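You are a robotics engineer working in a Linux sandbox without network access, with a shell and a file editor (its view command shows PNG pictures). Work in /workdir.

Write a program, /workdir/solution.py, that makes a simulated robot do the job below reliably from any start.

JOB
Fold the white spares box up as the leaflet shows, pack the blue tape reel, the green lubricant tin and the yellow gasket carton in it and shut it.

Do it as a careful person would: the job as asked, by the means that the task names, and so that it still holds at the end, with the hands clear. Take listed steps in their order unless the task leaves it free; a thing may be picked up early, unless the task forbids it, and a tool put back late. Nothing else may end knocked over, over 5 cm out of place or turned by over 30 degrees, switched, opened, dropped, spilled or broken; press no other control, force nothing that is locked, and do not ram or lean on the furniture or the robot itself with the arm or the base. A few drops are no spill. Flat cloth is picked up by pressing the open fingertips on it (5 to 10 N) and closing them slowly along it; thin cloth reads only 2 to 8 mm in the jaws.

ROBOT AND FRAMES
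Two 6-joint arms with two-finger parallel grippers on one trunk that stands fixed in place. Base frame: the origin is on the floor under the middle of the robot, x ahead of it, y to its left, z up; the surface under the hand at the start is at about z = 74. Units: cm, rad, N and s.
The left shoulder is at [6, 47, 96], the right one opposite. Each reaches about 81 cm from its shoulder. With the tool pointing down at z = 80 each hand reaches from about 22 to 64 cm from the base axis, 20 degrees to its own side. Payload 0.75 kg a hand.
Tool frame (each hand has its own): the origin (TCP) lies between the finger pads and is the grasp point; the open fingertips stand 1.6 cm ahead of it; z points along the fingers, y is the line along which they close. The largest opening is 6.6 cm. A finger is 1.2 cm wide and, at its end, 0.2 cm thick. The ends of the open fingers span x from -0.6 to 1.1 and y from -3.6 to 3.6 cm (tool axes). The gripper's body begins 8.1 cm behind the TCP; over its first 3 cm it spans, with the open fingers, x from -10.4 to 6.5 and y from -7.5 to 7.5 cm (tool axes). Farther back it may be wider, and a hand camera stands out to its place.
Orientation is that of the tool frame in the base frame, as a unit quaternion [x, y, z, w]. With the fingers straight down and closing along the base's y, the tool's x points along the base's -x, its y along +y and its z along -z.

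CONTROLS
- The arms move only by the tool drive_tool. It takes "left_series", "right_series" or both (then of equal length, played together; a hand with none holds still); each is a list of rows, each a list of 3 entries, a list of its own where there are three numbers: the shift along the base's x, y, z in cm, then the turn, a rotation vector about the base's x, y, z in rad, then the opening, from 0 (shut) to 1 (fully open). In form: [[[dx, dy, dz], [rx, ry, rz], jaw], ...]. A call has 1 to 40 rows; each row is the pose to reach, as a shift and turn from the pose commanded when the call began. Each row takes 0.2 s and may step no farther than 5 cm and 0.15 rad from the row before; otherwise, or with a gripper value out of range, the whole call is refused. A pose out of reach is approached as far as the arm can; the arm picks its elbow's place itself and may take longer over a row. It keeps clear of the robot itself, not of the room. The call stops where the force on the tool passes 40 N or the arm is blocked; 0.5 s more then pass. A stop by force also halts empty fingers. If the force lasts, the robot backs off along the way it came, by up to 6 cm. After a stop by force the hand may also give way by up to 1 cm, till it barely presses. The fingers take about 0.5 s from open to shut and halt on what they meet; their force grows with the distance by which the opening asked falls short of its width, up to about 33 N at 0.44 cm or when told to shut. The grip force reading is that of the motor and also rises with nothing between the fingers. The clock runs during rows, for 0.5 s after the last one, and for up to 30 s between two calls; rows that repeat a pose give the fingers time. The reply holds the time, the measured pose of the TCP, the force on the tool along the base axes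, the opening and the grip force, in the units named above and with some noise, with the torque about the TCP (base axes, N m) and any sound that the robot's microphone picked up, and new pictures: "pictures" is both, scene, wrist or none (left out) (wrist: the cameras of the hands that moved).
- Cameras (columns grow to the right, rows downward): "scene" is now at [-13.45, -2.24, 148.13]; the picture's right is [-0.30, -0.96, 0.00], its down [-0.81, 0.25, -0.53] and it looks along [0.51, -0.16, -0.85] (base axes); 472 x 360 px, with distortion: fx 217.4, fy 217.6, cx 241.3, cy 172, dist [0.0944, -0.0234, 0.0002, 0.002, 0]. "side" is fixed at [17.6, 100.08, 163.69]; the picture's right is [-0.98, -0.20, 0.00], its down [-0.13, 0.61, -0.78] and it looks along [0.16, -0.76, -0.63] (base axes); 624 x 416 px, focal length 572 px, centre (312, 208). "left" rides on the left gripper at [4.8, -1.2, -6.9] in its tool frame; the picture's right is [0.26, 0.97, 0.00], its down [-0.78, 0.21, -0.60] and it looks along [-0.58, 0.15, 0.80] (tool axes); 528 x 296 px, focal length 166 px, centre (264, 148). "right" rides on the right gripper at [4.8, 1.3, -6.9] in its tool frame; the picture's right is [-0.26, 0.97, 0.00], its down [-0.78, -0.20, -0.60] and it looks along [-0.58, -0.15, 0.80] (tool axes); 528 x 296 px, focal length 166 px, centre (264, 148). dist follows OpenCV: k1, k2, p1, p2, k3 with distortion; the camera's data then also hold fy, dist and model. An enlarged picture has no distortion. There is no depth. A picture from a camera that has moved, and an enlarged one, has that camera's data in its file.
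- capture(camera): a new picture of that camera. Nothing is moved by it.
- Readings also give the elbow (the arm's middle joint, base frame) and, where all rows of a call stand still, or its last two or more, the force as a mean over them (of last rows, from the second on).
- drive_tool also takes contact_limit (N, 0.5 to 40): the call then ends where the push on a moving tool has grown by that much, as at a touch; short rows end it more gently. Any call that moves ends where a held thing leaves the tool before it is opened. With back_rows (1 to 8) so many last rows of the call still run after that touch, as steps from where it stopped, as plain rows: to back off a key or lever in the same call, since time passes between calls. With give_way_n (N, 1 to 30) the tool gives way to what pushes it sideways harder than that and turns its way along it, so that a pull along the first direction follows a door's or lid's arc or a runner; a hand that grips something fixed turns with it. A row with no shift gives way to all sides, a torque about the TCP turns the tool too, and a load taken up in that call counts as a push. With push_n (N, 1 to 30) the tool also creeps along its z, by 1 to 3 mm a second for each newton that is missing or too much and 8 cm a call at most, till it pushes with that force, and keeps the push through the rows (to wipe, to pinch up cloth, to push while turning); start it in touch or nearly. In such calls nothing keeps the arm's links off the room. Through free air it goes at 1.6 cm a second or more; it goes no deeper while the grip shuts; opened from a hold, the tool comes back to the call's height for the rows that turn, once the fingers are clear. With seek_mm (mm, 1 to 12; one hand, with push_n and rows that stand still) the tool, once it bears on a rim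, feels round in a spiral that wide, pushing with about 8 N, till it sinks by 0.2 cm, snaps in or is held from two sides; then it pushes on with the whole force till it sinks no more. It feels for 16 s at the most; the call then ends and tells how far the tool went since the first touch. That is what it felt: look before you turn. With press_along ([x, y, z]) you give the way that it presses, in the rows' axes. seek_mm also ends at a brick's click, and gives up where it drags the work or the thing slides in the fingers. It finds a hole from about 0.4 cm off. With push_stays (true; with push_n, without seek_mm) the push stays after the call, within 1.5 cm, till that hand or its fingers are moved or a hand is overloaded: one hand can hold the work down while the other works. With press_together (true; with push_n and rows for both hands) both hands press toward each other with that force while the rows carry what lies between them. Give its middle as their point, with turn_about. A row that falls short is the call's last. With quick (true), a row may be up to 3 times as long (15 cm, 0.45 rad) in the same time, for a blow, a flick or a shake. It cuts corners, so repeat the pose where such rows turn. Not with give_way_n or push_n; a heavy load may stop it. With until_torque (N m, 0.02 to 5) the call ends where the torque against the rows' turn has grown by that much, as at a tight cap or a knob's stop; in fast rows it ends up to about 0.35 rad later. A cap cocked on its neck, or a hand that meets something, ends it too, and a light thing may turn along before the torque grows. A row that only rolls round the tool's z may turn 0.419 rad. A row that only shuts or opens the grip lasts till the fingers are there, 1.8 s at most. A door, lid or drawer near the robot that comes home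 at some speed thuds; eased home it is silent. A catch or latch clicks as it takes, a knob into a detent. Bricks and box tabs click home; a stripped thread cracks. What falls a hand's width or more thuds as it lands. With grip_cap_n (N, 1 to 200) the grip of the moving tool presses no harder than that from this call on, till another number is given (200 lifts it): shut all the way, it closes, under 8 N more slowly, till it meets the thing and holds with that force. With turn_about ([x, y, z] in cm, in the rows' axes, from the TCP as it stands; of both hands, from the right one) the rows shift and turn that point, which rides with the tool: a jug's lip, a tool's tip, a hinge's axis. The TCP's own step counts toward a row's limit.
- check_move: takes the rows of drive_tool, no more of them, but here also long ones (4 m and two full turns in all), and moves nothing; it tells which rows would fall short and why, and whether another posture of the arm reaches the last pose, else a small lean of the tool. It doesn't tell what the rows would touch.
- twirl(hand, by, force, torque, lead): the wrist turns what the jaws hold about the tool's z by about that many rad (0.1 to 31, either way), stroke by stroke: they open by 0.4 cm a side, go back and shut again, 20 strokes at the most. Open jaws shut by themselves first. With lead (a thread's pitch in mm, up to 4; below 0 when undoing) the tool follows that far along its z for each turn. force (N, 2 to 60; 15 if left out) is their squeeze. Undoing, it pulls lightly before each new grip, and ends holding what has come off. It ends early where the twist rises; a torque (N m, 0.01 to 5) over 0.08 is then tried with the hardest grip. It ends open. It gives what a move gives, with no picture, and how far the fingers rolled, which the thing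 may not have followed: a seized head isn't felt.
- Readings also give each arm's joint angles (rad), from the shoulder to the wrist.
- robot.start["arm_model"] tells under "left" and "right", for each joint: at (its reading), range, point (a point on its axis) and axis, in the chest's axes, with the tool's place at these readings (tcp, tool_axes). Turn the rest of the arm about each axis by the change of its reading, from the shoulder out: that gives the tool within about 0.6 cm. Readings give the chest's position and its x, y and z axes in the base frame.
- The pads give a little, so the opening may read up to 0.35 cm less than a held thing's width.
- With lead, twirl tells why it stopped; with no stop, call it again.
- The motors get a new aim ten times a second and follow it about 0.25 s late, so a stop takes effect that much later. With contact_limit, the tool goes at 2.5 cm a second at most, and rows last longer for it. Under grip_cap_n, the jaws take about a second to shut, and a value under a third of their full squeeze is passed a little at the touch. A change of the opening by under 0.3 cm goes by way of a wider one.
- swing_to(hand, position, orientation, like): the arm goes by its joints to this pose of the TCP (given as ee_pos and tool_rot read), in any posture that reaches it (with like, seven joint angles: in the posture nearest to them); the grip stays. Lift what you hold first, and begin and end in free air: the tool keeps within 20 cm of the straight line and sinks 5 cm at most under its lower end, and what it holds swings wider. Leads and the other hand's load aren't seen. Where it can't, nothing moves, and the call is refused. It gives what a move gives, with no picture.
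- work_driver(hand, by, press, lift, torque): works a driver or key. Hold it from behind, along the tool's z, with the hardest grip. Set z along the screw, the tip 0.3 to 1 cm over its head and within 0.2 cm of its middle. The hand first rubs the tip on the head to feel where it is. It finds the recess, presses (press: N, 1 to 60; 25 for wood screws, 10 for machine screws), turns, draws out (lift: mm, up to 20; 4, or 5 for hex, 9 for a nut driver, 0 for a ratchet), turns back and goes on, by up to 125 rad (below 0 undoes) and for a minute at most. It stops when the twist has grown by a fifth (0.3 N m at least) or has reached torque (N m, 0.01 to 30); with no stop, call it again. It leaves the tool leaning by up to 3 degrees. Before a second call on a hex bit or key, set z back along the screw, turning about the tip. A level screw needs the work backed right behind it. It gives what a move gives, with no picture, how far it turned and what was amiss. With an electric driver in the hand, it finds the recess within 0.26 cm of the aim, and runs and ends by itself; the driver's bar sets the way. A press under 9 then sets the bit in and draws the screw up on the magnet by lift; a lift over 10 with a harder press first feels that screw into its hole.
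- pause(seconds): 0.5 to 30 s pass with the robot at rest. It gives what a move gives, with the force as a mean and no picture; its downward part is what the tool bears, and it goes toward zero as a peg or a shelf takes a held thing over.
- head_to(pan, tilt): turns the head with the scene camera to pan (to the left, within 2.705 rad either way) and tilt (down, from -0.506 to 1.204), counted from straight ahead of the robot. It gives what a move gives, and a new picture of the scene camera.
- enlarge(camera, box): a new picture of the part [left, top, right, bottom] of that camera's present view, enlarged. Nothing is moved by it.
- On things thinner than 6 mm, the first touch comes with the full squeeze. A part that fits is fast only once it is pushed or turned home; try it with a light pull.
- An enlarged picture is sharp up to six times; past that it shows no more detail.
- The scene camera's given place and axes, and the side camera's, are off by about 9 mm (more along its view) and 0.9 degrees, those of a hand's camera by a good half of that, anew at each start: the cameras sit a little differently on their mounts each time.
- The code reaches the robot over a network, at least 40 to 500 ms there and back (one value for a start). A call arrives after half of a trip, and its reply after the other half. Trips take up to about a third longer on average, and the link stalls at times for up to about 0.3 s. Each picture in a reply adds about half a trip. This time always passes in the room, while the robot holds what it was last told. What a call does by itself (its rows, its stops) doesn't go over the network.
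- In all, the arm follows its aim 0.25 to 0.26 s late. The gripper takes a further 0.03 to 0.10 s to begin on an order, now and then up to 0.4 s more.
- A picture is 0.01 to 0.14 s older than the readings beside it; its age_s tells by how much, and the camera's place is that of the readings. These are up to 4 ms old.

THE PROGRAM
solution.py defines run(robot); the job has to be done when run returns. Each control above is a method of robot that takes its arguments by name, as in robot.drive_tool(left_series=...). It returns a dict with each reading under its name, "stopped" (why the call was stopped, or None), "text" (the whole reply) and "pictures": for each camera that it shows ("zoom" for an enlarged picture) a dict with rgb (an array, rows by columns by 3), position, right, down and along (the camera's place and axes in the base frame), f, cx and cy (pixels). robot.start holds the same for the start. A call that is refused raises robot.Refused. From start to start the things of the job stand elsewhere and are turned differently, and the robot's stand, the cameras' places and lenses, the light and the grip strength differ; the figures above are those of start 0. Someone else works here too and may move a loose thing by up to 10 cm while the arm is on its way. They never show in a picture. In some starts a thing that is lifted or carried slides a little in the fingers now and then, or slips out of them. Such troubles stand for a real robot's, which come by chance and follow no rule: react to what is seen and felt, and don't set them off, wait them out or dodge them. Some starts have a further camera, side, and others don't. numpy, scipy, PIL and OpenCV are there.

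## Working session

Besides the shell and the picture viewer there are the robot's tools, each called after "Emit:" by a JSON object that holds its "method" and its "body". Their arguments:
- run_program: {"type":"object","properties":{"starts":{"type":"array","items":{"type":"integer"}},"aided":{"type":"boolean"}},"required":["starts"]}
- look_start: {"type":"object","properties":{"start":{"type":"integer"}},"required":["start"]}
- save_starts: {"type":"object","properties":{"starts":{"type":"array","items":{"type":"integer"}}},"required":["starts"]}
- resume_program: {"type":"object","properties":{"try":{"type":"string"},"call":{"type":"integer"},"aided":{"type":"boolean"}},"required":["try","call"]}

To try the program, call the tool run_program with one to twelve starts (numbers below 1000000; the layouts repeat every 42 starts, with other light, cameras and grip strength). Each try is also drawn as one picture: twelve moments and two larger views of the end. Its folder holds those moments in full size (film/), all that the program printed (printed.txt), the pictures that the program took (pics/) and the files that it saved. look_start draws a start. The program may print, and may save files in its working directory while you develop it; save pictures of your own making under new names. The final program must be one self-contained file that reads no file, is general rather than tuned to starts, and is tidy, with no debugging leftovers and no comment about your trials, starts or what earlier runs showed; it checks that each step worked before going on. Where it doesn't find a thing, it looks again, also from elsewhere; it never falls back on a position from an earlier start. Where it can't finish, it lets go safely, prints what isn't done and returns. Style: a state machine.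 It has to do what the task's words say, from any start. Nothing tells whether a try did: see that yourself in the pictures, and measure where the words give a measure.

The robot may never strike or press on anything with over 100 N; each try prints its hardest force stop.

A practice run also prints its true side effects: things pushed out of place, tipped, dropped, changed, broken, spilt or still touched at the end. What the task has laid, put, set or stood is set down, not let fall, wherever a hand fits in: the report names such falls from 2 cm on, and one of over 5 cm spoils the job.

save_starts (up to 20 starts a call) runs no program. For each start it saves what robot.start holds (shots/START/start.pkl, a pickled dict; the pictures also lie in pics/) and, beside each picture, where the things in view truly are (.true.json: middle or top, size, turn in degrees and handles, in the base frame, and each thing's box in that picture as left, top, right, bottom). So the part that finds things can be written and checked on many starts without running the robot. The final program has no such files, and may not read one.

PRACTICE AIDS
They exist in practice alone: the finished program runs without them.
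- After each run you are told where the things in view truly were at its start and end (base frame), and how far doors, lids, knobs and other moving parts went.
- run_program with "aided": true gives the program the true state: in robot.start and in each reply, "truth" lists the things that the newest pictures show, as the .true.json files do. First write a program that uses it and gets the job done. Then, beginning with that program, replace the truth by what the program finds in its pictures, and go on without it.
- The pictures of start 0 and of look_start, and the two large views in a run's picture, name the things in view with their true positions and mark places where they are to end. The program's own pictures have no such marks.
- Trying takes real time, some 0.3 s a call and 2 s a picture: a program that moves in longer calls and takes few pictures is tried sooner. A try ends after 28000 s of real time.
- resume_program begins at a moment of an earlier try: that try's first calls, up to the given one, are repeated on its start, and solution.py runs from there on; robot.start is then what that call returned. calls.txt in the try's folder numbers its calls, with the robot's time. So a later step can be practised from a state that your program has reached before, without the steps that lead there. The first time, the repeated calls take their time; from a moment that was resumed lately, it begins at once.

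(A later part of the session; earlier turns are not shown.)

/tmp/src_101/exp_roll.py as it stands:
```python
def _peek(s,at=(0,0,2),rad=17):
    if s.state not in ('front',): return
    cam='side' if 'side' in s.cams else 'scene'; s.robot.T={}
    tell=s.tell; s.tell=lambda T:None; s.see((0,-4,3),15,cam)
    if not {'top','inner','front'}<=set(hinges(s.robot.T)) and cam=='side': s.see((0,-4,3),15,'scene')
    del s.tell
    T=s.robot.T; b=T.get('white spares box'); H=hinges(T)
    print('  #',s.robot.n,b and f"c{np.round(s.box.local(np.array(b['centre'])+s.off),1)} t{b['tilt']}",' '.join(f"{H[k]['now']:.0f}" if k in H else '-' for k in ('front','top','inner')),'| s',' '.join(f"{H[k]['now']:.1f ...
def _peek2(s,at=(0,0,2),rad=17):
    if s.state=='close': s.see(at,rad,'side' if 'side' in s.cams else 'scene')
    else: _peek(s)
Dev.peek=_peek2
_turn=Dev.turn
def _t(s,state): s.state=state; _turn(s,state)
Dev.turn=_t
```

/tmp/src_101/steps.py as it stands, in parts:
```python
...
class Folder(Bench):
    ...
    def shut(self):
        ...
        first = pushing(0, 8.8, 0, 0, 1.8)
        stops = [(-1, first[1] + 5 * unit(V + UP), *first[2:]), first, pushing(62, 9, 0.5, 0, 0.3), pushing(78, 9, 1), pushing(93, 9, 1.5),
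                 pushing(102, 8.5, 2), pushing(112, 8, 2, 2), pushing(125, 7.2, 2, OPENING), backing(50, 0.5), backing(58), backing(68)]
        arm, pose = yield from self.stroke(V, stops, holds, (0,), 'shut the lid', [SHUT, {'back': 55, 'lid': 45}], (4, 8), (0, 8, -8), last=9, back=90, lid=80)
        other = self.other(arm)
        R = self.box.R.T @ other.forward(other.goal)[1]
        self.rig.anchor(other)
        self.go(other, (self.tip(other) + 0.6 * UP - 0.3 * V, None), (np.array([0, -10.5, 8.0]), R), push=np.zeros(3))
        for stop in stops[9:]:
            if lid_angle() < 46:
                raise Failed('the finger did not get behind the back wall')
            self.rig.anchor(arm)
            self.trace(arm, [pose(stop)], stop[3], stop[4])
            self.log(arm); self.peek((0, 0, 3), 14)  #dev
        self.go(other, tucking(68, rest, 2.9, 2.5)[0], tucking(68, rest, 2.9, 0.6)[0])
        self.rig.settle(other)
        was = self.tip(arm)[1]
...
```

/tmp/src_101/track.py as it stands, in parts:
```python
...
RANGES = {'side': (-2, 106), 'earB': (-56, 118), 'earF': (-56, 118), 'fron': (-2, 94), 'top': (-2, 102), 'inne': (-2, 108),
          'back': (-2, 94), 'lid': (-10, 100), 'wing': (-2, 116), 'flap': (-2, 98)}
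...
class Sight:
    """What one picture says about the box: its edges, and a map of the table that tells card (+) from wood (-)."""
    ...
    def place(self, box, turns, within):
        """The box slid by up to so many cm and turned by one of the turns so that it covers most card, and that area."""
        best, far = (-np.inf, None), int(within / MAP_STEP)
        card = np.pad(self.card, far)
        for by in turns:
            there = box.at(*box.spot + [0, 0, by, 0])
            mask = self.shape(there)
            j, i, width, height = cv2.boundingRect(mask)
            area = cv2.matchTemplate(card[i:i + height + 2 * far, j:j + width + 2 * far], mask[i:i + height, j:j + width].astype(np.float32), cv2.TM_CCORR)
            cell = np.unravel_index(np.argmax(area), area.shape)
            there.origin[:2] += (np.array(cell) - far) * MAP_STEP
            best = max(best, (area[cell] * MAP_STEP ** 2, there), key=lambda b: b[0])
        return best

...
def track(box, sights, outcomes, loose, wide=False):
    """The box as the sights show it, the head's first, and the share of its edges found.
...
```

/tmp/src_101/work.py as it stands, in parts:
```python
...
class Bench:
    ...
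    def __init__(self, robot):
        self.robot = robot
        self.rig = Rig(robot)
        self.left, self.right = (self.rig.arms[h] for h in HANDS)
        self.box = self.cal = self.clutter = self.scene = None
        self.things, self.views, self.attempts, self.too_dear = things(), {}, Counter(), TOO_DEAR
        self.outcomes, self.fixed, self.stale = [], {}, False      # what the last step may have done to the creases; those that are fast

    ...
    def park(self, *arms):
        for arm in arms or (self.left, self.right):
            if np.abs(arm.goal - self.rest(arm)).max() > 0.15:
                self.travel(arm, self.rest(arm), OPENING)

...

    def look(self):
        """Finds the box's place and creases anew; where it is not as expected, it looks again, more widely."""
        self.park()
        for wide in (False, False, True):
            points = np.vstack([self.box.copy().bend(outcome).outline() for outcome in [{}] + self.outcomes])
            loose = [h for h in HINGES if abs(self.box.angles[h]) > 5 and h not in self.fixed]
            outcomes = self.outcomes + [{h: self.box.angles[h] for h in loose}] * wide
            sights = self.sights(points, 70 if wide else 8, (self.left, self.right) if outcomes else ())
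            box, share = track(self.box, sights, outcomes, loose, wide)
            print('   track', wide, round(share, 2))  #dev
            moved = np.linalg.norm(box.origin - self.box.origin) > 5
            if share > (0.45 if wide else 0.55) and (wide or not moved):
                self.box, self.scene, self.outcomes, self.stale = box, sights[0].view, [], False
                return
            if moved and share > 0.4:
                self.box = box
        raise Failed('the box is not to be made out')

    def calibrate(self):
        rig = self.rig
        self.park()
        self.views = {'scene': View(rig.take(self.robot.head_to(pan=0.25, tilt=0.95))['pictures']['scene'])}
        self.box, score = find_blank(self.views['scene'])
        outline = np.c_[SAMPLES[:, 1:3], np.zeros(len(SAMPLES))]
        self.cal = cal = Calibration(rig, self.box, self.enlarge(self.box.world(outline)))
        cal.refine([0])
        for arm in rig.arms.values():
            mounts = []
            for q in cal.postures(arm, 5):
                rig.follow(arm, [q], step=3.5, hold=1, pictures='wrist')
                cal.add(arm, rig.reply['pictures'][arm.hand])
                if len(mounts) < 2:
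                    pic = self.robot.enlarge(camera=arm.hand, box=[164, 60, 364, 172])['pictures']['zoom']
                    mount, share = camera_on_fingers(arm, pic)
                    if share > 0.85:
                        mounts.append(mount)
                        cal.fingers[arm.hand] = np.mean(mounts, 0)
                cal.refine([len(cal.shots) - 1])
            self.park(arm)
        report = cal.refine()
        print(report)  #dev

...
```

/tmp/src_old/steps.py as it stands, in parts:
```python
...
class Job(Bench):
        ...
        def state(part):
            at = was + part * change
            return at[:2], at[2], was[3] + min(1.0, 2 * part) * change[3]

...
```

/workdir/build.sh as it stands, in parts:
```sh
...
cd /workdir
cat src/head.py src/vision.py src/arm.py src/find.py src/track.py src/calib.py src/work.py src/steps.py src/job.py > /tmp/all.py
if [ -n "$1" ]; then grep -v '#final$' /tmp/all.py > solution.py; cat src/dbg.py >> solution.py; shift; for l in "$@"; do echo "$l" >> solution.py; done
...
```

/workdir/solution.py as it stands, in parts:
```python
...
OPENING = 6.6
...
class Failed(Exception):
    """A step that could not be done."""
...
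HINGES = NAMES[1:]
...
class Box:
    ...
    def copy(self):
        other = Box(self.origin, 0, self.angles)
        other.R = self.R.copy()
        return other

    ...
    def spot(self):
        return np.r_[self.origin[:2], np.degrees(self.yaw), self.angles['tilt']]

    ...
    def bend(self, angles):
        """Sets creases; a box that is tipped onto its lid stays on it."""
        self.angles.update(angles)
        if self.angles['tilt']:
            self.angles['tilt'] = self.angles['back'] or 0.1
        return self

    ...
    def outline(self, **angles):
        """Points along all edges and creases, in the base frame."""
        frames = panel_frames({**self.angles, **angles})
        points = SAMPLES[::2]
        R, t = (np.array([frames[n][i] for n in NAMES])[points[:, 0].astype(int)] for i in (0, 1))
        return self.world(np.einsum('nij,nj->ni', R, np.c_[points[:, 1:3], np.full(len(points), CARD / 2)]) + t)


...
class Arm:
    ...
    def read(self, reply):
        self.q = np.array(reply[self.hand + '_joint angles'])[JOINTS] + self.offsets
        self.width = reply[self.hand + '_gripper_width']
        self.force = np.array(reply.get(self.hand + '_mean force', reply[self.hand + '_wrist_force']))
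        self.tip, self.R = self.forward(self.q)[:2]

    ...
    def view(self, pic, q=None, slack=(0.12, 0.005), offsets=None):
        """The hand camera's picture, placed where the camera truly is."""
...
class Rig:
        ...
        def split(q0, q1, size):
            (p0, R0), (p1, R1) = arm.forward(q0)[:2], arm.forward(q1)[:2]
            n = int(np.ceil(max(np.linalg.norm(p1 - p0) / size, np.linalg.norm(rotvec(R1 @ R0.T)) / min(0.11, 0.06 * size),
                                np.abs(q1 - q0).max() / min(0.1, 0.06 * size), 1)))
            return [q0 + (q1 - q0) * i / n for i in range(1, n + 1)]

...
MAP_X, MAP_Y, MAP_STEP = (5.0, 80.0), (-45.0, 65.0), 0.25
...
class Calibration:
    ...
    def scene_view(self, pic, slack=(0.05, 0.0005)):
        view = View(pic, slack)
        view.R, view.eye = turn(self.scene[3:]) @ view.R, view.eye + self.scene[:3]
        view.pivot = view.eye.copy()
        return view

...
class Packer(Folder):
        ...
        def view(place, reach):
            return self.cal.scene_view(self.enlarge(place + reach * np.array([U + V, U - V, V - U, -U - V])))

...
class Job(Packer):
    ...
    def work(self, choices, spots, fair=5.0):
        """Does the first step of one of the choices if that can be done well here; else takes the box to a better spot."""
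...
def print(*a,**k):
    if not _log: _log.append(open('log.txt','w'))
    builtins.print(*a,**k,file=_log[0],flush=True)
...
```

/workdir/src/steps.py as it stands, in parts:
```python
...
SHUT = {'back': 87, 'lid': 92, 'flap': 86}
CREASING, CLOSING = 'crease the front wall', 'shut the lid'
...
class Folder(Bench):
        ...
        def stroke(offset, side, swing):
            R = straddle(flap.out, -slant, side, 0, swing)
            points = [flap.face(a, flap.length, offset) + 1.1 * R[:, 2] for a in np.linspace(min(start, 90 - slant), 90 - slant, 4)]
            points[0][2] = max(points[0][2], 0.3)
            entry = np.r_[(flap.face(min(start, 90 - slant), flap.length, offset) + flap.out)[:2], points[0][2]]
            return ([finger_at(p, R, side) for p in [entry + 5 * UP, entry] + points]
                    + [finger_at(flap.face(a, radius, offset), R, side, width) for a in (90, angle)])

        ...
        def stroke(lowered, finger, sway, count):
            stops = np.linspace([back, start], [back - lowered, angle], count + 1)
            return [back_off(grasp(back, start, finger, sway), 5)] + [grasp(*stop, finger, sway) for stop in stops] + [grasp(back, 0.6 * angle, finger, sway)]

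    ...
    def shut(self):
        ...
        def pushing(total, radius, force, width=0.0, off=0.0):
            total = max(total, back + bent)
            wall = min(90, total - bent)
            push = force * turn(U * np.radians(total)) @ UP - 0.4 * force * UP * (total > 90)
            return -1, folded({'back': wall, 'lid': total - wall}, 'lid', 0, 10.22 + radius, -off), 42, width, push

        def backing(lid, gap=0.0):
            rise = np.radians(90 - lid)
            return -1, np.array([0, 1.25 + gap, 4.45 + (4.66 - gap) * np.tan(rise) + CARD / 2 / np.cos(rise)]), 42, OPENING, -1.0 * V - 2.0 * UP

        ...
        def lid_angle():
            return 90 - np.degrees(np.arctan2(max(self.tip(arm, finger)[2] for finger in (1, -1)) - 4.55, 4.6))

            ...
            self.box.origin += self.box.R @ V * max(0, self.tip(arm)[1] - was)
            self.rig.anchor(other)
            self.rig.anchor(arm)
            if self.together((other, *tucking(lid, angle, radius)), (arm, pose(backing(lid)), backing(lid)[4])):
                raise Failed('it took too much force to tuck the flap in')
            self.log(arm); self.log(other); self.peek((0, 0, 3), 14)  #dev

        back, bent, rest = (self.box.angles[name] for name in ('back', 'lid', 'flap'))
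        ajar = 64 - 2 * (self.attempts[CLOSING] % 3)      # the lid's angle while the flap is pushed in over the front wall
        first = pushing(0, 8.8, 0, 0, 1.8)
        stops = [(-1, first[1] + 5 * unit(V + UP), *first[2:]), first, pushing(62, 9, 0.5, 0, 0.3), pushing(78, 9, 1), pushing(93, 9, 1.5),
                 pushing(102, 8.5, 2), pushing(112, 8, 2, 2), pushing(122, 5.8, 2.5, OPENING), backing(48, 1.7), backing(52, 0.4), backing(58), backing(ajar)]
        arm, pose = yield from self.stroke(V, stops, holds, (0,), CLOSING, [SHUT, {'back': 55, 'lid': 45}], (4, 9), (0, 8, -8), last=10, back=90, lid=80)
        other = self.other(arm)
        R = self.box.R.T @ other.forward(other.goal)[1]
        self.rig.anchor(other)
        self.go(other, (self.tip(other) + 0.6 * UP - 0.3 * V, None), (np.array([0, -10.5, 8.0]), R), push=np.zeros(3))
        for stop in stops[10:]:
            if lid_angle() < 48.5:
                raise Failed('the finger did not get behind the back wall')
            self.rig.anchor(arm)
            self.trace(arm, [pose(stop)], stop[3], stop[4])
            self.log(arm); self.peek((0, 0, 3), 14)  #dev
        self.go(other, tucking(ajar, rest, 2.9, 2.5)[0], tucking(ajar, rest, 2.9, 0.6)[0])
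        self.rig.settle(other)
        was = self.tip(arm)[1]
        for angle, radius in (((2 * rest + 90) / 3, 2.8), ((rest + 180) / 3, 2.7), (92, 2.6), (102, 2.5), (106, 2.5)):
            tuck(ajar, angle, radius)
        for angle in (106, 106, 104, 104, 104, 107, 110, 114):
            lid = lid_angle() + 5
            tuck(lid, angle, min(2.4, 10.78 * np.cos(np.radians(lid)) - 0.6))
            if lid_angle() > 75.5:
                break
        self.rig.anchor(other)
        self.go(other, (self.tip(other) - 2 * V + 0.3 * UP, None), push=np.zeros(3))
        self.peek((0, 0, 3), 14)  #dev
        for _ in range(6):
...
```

View /tmp/m.png

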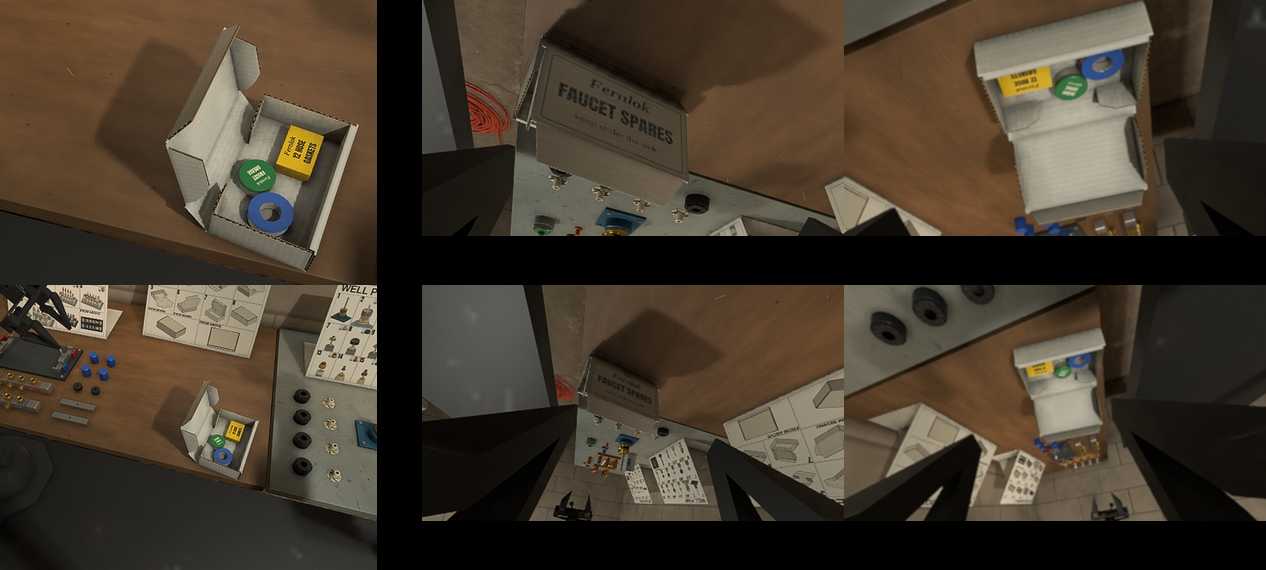

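```bash
cd /workdir; python3 - <<'P'
p='src/work.py'; s=open(p).read()
def rep(a,b,n=1):
    global s
    assert s.count(a)==n,(a,s.count(a)); s=s.replace(a,b)
a=s.index('    def look(self):'); b=s.index('    def calibrate(self):')
s=s[:a]+'''    def look(self):
        """Finds the box's place and creases anew; where it is not as expected, it looks again, more widely and for any state."""
        self.park()
        best = (0.45, None, None)
        for margin, wide, scattered in ((8, False, 0), (8, False, 0), (20, False, 60), (70, True, 0)):
            points = np.vstack([self.box.copy().bend(outcome).outline() for outcome in [{}] + self.outcomes])
            loose = [h for h in HINGES if abs(self.box.angles[h]) > 5 and h not in self.fixed]
            unsure = [h for h in HINGES if any(h in outcome for outcome in self.outcomes)] or loose
            outcomes = (self.outcomes + [{h: self.box.angles[h] for h in loose}] * wide
                        + [{h: self.chance.uniform(*RANGES[h[:4]]) for h in unsure} for _ in range(scattered)])
            sights = self.sights(points, margin, (self.left, self.right) if outcomes else ())
            box, share = track(self.box, sights, outcomes, loose, wide)
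            print('   track', wide, scattered, round(share, 2))  #dev
            if np.linalg.norm(box.origin - self.box.origin) > 5 and not wide:
                self.box = box if share > 0.4 else self.box
            elif share > best[0]:
                best = (share, box, sights[0].view)
            if best[0] > 0.55:
                break
        if best[1] is None:
            raise Failed('the box is not to be made out')
        self.box, self.scene, self.outcomes, self.stale = *best[1:], [], False

'''+s[b:]
rep("""        self.outcomes, self.fixed, self.stale = [], {}, False ""","""        self.chance = np.random.default_rng(0)
        self.outcomes, self.fixed, self.stale = [], {}, False """)
open(p,'w').write(s)
p='src/track.py'; s=open(p).read()
rep("""            best = max(best, (area[cell] * MAP_STEP ** 2, there), key=lambda b: b[0])""","""            best = max(best, (area[cell] * MAP_STEP ** 2 - 0.05 * abs(by), there), key=lambda b: b[0])""")
open(p,'w').write(s)
p='src/steps.py'; s=open(p).read()
rep("""                 pushing(102, 8.5, 2), pushing(112, 8, 2, 2), pushing(122, 5.8, 2.5, OPENING), backing(48, 1.7), backing(52, 0.4), backing(58), backing(ajar)]
        arm, pose = yield from self.stroke(V, stops, holds, (0,), CLOSING, [SHUT, {'back': 55, 'lid': 45}], (4, 9), (0, 8, -8), last=10, back=90, lid=80)
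""","""                 pushing(102, 8.5 - nearer / 2, 2), pushing(112, 8 - nearer, 2, 2), pushing(125, 7.2 - nearer, 2, OPENING),
                 backing(50, 0.5), backing(58), backing(ajar)]
        outcomes = [SHUT, {'back': 55, 'lid': 45}, {'back': 67, 'lid': 45}, {'back': 65, 'lid': 24}]
        arm, pose = yield from self.stroke(V, stops, holds, (0,), CLOSING, outcomes, (4, 8), (0, 8, -8), last=9, back=90, lid=80)
""")
rep("""        first = pushing(0, 8.8, 0, 0, 1.8)
""","""        nearer = np.clip(0.05 * (bent - 10), 0, 1.7)      # a lid that is bent already is pushed lower down, or the back wall lags
        first = pushing(0, 8.8, 0, 0, 1.8)
""")
rep("for stop in stops[10:]:","for stop in stops[9:]:")
rep("if lid_angle() < 48.5:","if lid_angle() < 47.5:")
rep("ajar = 64 - 2 *","ajar = 65 - 2 *")
rep("(102, 2.5), (106, 2.5)):","(102, 2.5), (103, 2.5)):")
rep("(106, 106, 104, 104, 104, 107, 110, 114)","(103, 102, 102, 102, 104, 107, 110, 114)")
open(p,'w').write(s)
P
cat > /tmp/t2.py <<'P'
import sys,types,glob,os,json,pickle,time
src=open('/workdir/solution.py').read(); os.chdir('/tmp'); m=types.ModuleType('sol'); sys.modules['sol']=m; exec(src,m.__dict__); globals().update({k:v for k,v in m.__dict__.items() if not k.startswith('__') and k!='print'})
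def loadpic(f):
    p=json.load(open(f[:-4]+'.json')); p=p.get('camera',p) if isinstance(p.get('camera'),dict) else p
    p['rgb']=cv2.imread(f)[...,::-1].copy(); return p
for run,ck,true in (('6',1006,'34.0,-3.2,-9 65 24'),('14',936,'33.4,-1.2,-13 73'),('17',1301,'33.6 0.1 -7 69'),('26',1556,'33.8 -2.3 -5 59 22'),('28',837,'33.2 -5.2 -7 59'),('33',980,'34 -1.1 -11 73')):
    d='/workdir/runs/094_start'+run
    s,_=pickle.load(open(f'{d}/ck{ck:04d}.pkl','rb')); s.clutter,s.zone,sc=pickle.load(open(d+'/base.pkl','rb'))
    fs=sorted(glob.glob(d+'/pics/*zoom.png'),key=lambda f:int(os.path.basename(f).split('_')[0]))[-9:-6]
    P=[loadpic(f) for f in fs]
    def sights(points,margin,arms):
        return [Sight(v,s.clutter) for v in [s.cal.scene_view(P[0])]+[a.view(p,slack=(1.0,0.03)) for a,p in zip(arms,P[1:])]]
    b0=s.box.copy()
    for name,oc,n in (('old+scatter',[SHUT,{'back':55,'lid':45}],60),('new',[SHUT,{'back':55,'lid':45},{'back':67,'lid':45},{'back':65,'lid':24}],0)):
        rng=np.random.default_rng(int(run)); t0=time.time()
        o=oc+[{h:rng.uniform(*RANGES[h[:4]]) for h in ('back','lid','flap')} for _ in range(n)]
        loose=[h for h in HINGES if abs(b0.angles[h])>5 and h not in s.fixed]
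        b,share=track(b0.copy(),sights(0,0,(s.left,s.right)),o,loose)
        print(run,name,round(share,2),b.spot.round(1),[round(b.angles[h]) for h in ('back','lid','flap')],'true',true,f'{time.time()-t0:.0f}s',flush=True)
P
./build.sh dev; OMP_NUM_THREADS=1 python3 /tmp/t2.py
```

```text
6 old+scatter 0.83 [33.9 -3.3 -9.5  0. ] [48, 26, 48] true 34.0,-3.2,-9 65 24 6s
6 new 0.75 [33.9 -3.2 -9.5  0. ] [48, 26, 48] true 34.0,-3.2,-9 65 24 2s
14 old+scatter 0.71 [ 33.5  -1.3 -13.2   0. ] [47, 28, 47] true 33.4,-1.2,-13 73 10s
14 new 0.46 [ 33.7  -0.1 -13.1   0. ] [64, 13, 31] true 33.4,-1.2,-13 73 6s
17 old+scatter 0.26 [33.  -7.1 -7.4  0. ] [-4, 57, 21] true 33.6 0.1 -7 69 6s
17 new 0.23 [ 32.3 -11.   -7.2   0. ] [-4, 3, 42] true 33.6 0.1 -7 69 3s
26 old+scatter 0.62 [34.5 -2.7 -6.   0. ] [48, 24, 47] true 33.8 -2.3 -5 59 22 9s
26 new 0.48 [34.8  0.  -5.7  0. ] [51, 36, 32] true 33.8 -2.3 -5 59 22 3s
28 old+scatter 0.75 [33.4 -5.1 -7.4  0. ] [49, 24, 48] true 33.2 -5.2 -7 59 9s
28 new 0.6 [33.5 -4.1 -7.   0. ] [59, 17, 46] true 33.2 -5.2 -7 59 5s
33 old+scatter 0.82 [ 33.6  -1.3 -11.2   0. ] [48, 27, 51] true 34 -1.1 -11 73 7s
33 new 0.44 [ 34.2   1.5 -10.7   0. ] [60, 28, 37] true 34 -1.1 -11 73 3s
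```

```bash
cd /workdir; ls; ls src tools; wc -l src/*.py; cat build.sh; cat src/exp_roll.py; cat /tmp/t2.py
```

```text
build.sh
cache
pics
runs
shots
solution.py
src
start0
tools
src:
arm.py
base0.py
calib.py
dbg.py
exp0.py
exp_halt.py
exp_lift.py
exp_roll.py
find.py
geom0.py
head.py
job.py
kin0.py
steps.py
track.py
vision.py
work.py

tools:
bad.py
data.py
dev.py
feas.py
lifts.py
ml.sh
mock.py
mont.py
ms.sh
p.sh
rolls.py
shw.py
trk.py
zm.sh
   239 src/arm.py
    42 src/base0.py
   174 src/calib.py
   120 src/dbg.py
    33 src/exp0.py
     3 src/exp_halt.py
    90 src/exp_lift.py
    22 src/exp_roll.py
   175 src/find.py
    17 src/geom0.py
    52 src/head.py
   432 src/job.py
    27 src/kin0.py
   652 src/steps.py
    91 src/track.py
   340 src/vision.py
   239 src/work.py
  2748 total
#!/bin/bash
# build.sh            -> final program;  build.sh dev [settings] -> development build
cd /workdir
cat src/head.py src/vision.py src/arm.py src/find.py src/track.py src/calib.py src/work.py src/steps.py src/job.py > /tmp/all.py
if [ -n "$1" ]; then grep -v '#final$' /tmp/all.py > solution.py; cat src/dbg.py >> solution.py; shift; for l in "$@"; do echo "$l" >> solution.py; done
else grep -v '#dev$' /tmp/all.py | sed 's/  #final$//' > solution.py; fi
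python3 -c "import ast;ast.parse(open('/workdir/solution.py').read())"
def _peek(s,at=(0,0,2),rad=17):
    if s.state not in PEEK: return
    cam='side' if 'side' in s.cams else 'scene'; s.robot.T={}
    tell=s.tell; s.tell=lambda T:None; s.see((0,-4,3),15,cam)
    if not {'top','inner','front'}<=set(hinges(s.robot.T)) and cam=='side': s.see((0,-4,3),15,'scene')
    del s.tell
    T=s.robot.T; b=T.get('white spares box'); H=hinges(T)
    print('  #',s.robot.n,b and f"c{np.round(s.box.local(np.array(b['centre'])+s.off),1)} y{b['yaw']:.0f} t{b['tilt']}",' '.join(f"{H[k]['now']:.0f}" if k in H else '-' for k in ('front','top','inner')),'| s',' '.join(f"{H[k]['now']:.1f}" if k in H else '-' for k in ('sideL','sideR')),'e',' '.join(f"{H[k]['now']:.0f}" if k in H else '-' for k in ('earFL','earFR')))
def _peek2(s,at=(0,0,2),rad=17):
    if s.state=='close': s.see(at,rad,'side' if 'side' in s.cams else 'scene')
    else: _peek(s)
Dev.peek=_peek2
_turn=Dev.turn
def _t(s,state): s.state=state; _turn(s,state)
Dev.turn=_t
PEEK=('front','crease')
_tog=Dev.together
def _tog2(s,*m):
    if s.attempts[CLOSING]==1 and int(s.robot.start['left_ee_pos'][0]*100)%5<2: raise Failed('FORCED retry')
    return _tog(s,*m)
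Dev.together=_tog2
PEEK=('crease',)
import sys,types,glob,os,json,pickle,time
src=open('/workdir/solution.py').read(); os.chdir('/tmp'); m=types.ModuleType('sol'); sys.modules['sol']=m; exec(src,m.__dict__); globals().update({k:v for k,v in m.__dict__.items() if not k.startswith('__') and k!='print'})
def loadpic(f):
    p=json.load(open(f[:-4]+'.json')); p=p.get('camera',p) if isinstance(p.get('camera'),dict) else p
    p['rgb']=cv2.imread(f)[...,::-1].copy(); return p
for run,ck,true in (('6',1006,'34.0,-3.2,-9 65 24'),('14',936,'33.4,-1.2,-13 73'),('17',1301,'33.6 0.1 -7 69'),('26',1556,'33.8 -2.3 -5 59 22'),('28',837,'33.2 -5.2 -7 59'),('33',980,'34 -1.1 -11 73')):
    d='/workdir/runs/094_start'+run
    s,_=pickle.load(open(f'{d}/ck{ck:04d}.pkl','rb')); s.clutter,s.zone,sc=pickle.load(open(d+'/base.pkl','rb'))
    fs=sorted(glob.glob(d+'/pics/*zoom.png'),key=lambda f:int(os.path.basename(f).split('_')[0]))[-9:-6]
    P=[loadpic(f) for f in fs]
    def sights(points,margin,arms):
        return [Sight(v,s.clutter) for v in [s.cal.scene_view(P[0])]+[a.view(p,slack=(1.0,0.03)) for a,p in zip(arms,P[1:])]]
    b0=s.box.copy()
    for name,oc,n in (('old+scatter',[SHUT,{'back':55,'lid':45}],60),('new',[SHUT,{'back':55,'lid':45},{'back':67,'lid':45},{'back':65,'lid':24}],0)):
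        rng=np.random.default_rng(int(run)); t0=time.time()
        o=oc+[{h:rng.uniform(*RANGES[h[:4]]) for h in ('back','lid','flap')} for _ in range(n)]
        loose=[h for h in HINGES if abs(b0.angles[h])>5 and h not in s.fixed]
        b,share=track(b0.copy(),sights(0,0,(s.left,s.right)),o,loose)
        print(run,name,round(share,2),b.spot.round(1),[round(b.angles[h]) for h in ('back','lid','flap')],'true',true,f'{time.time()-t0:.0f}s',flush=True)
```

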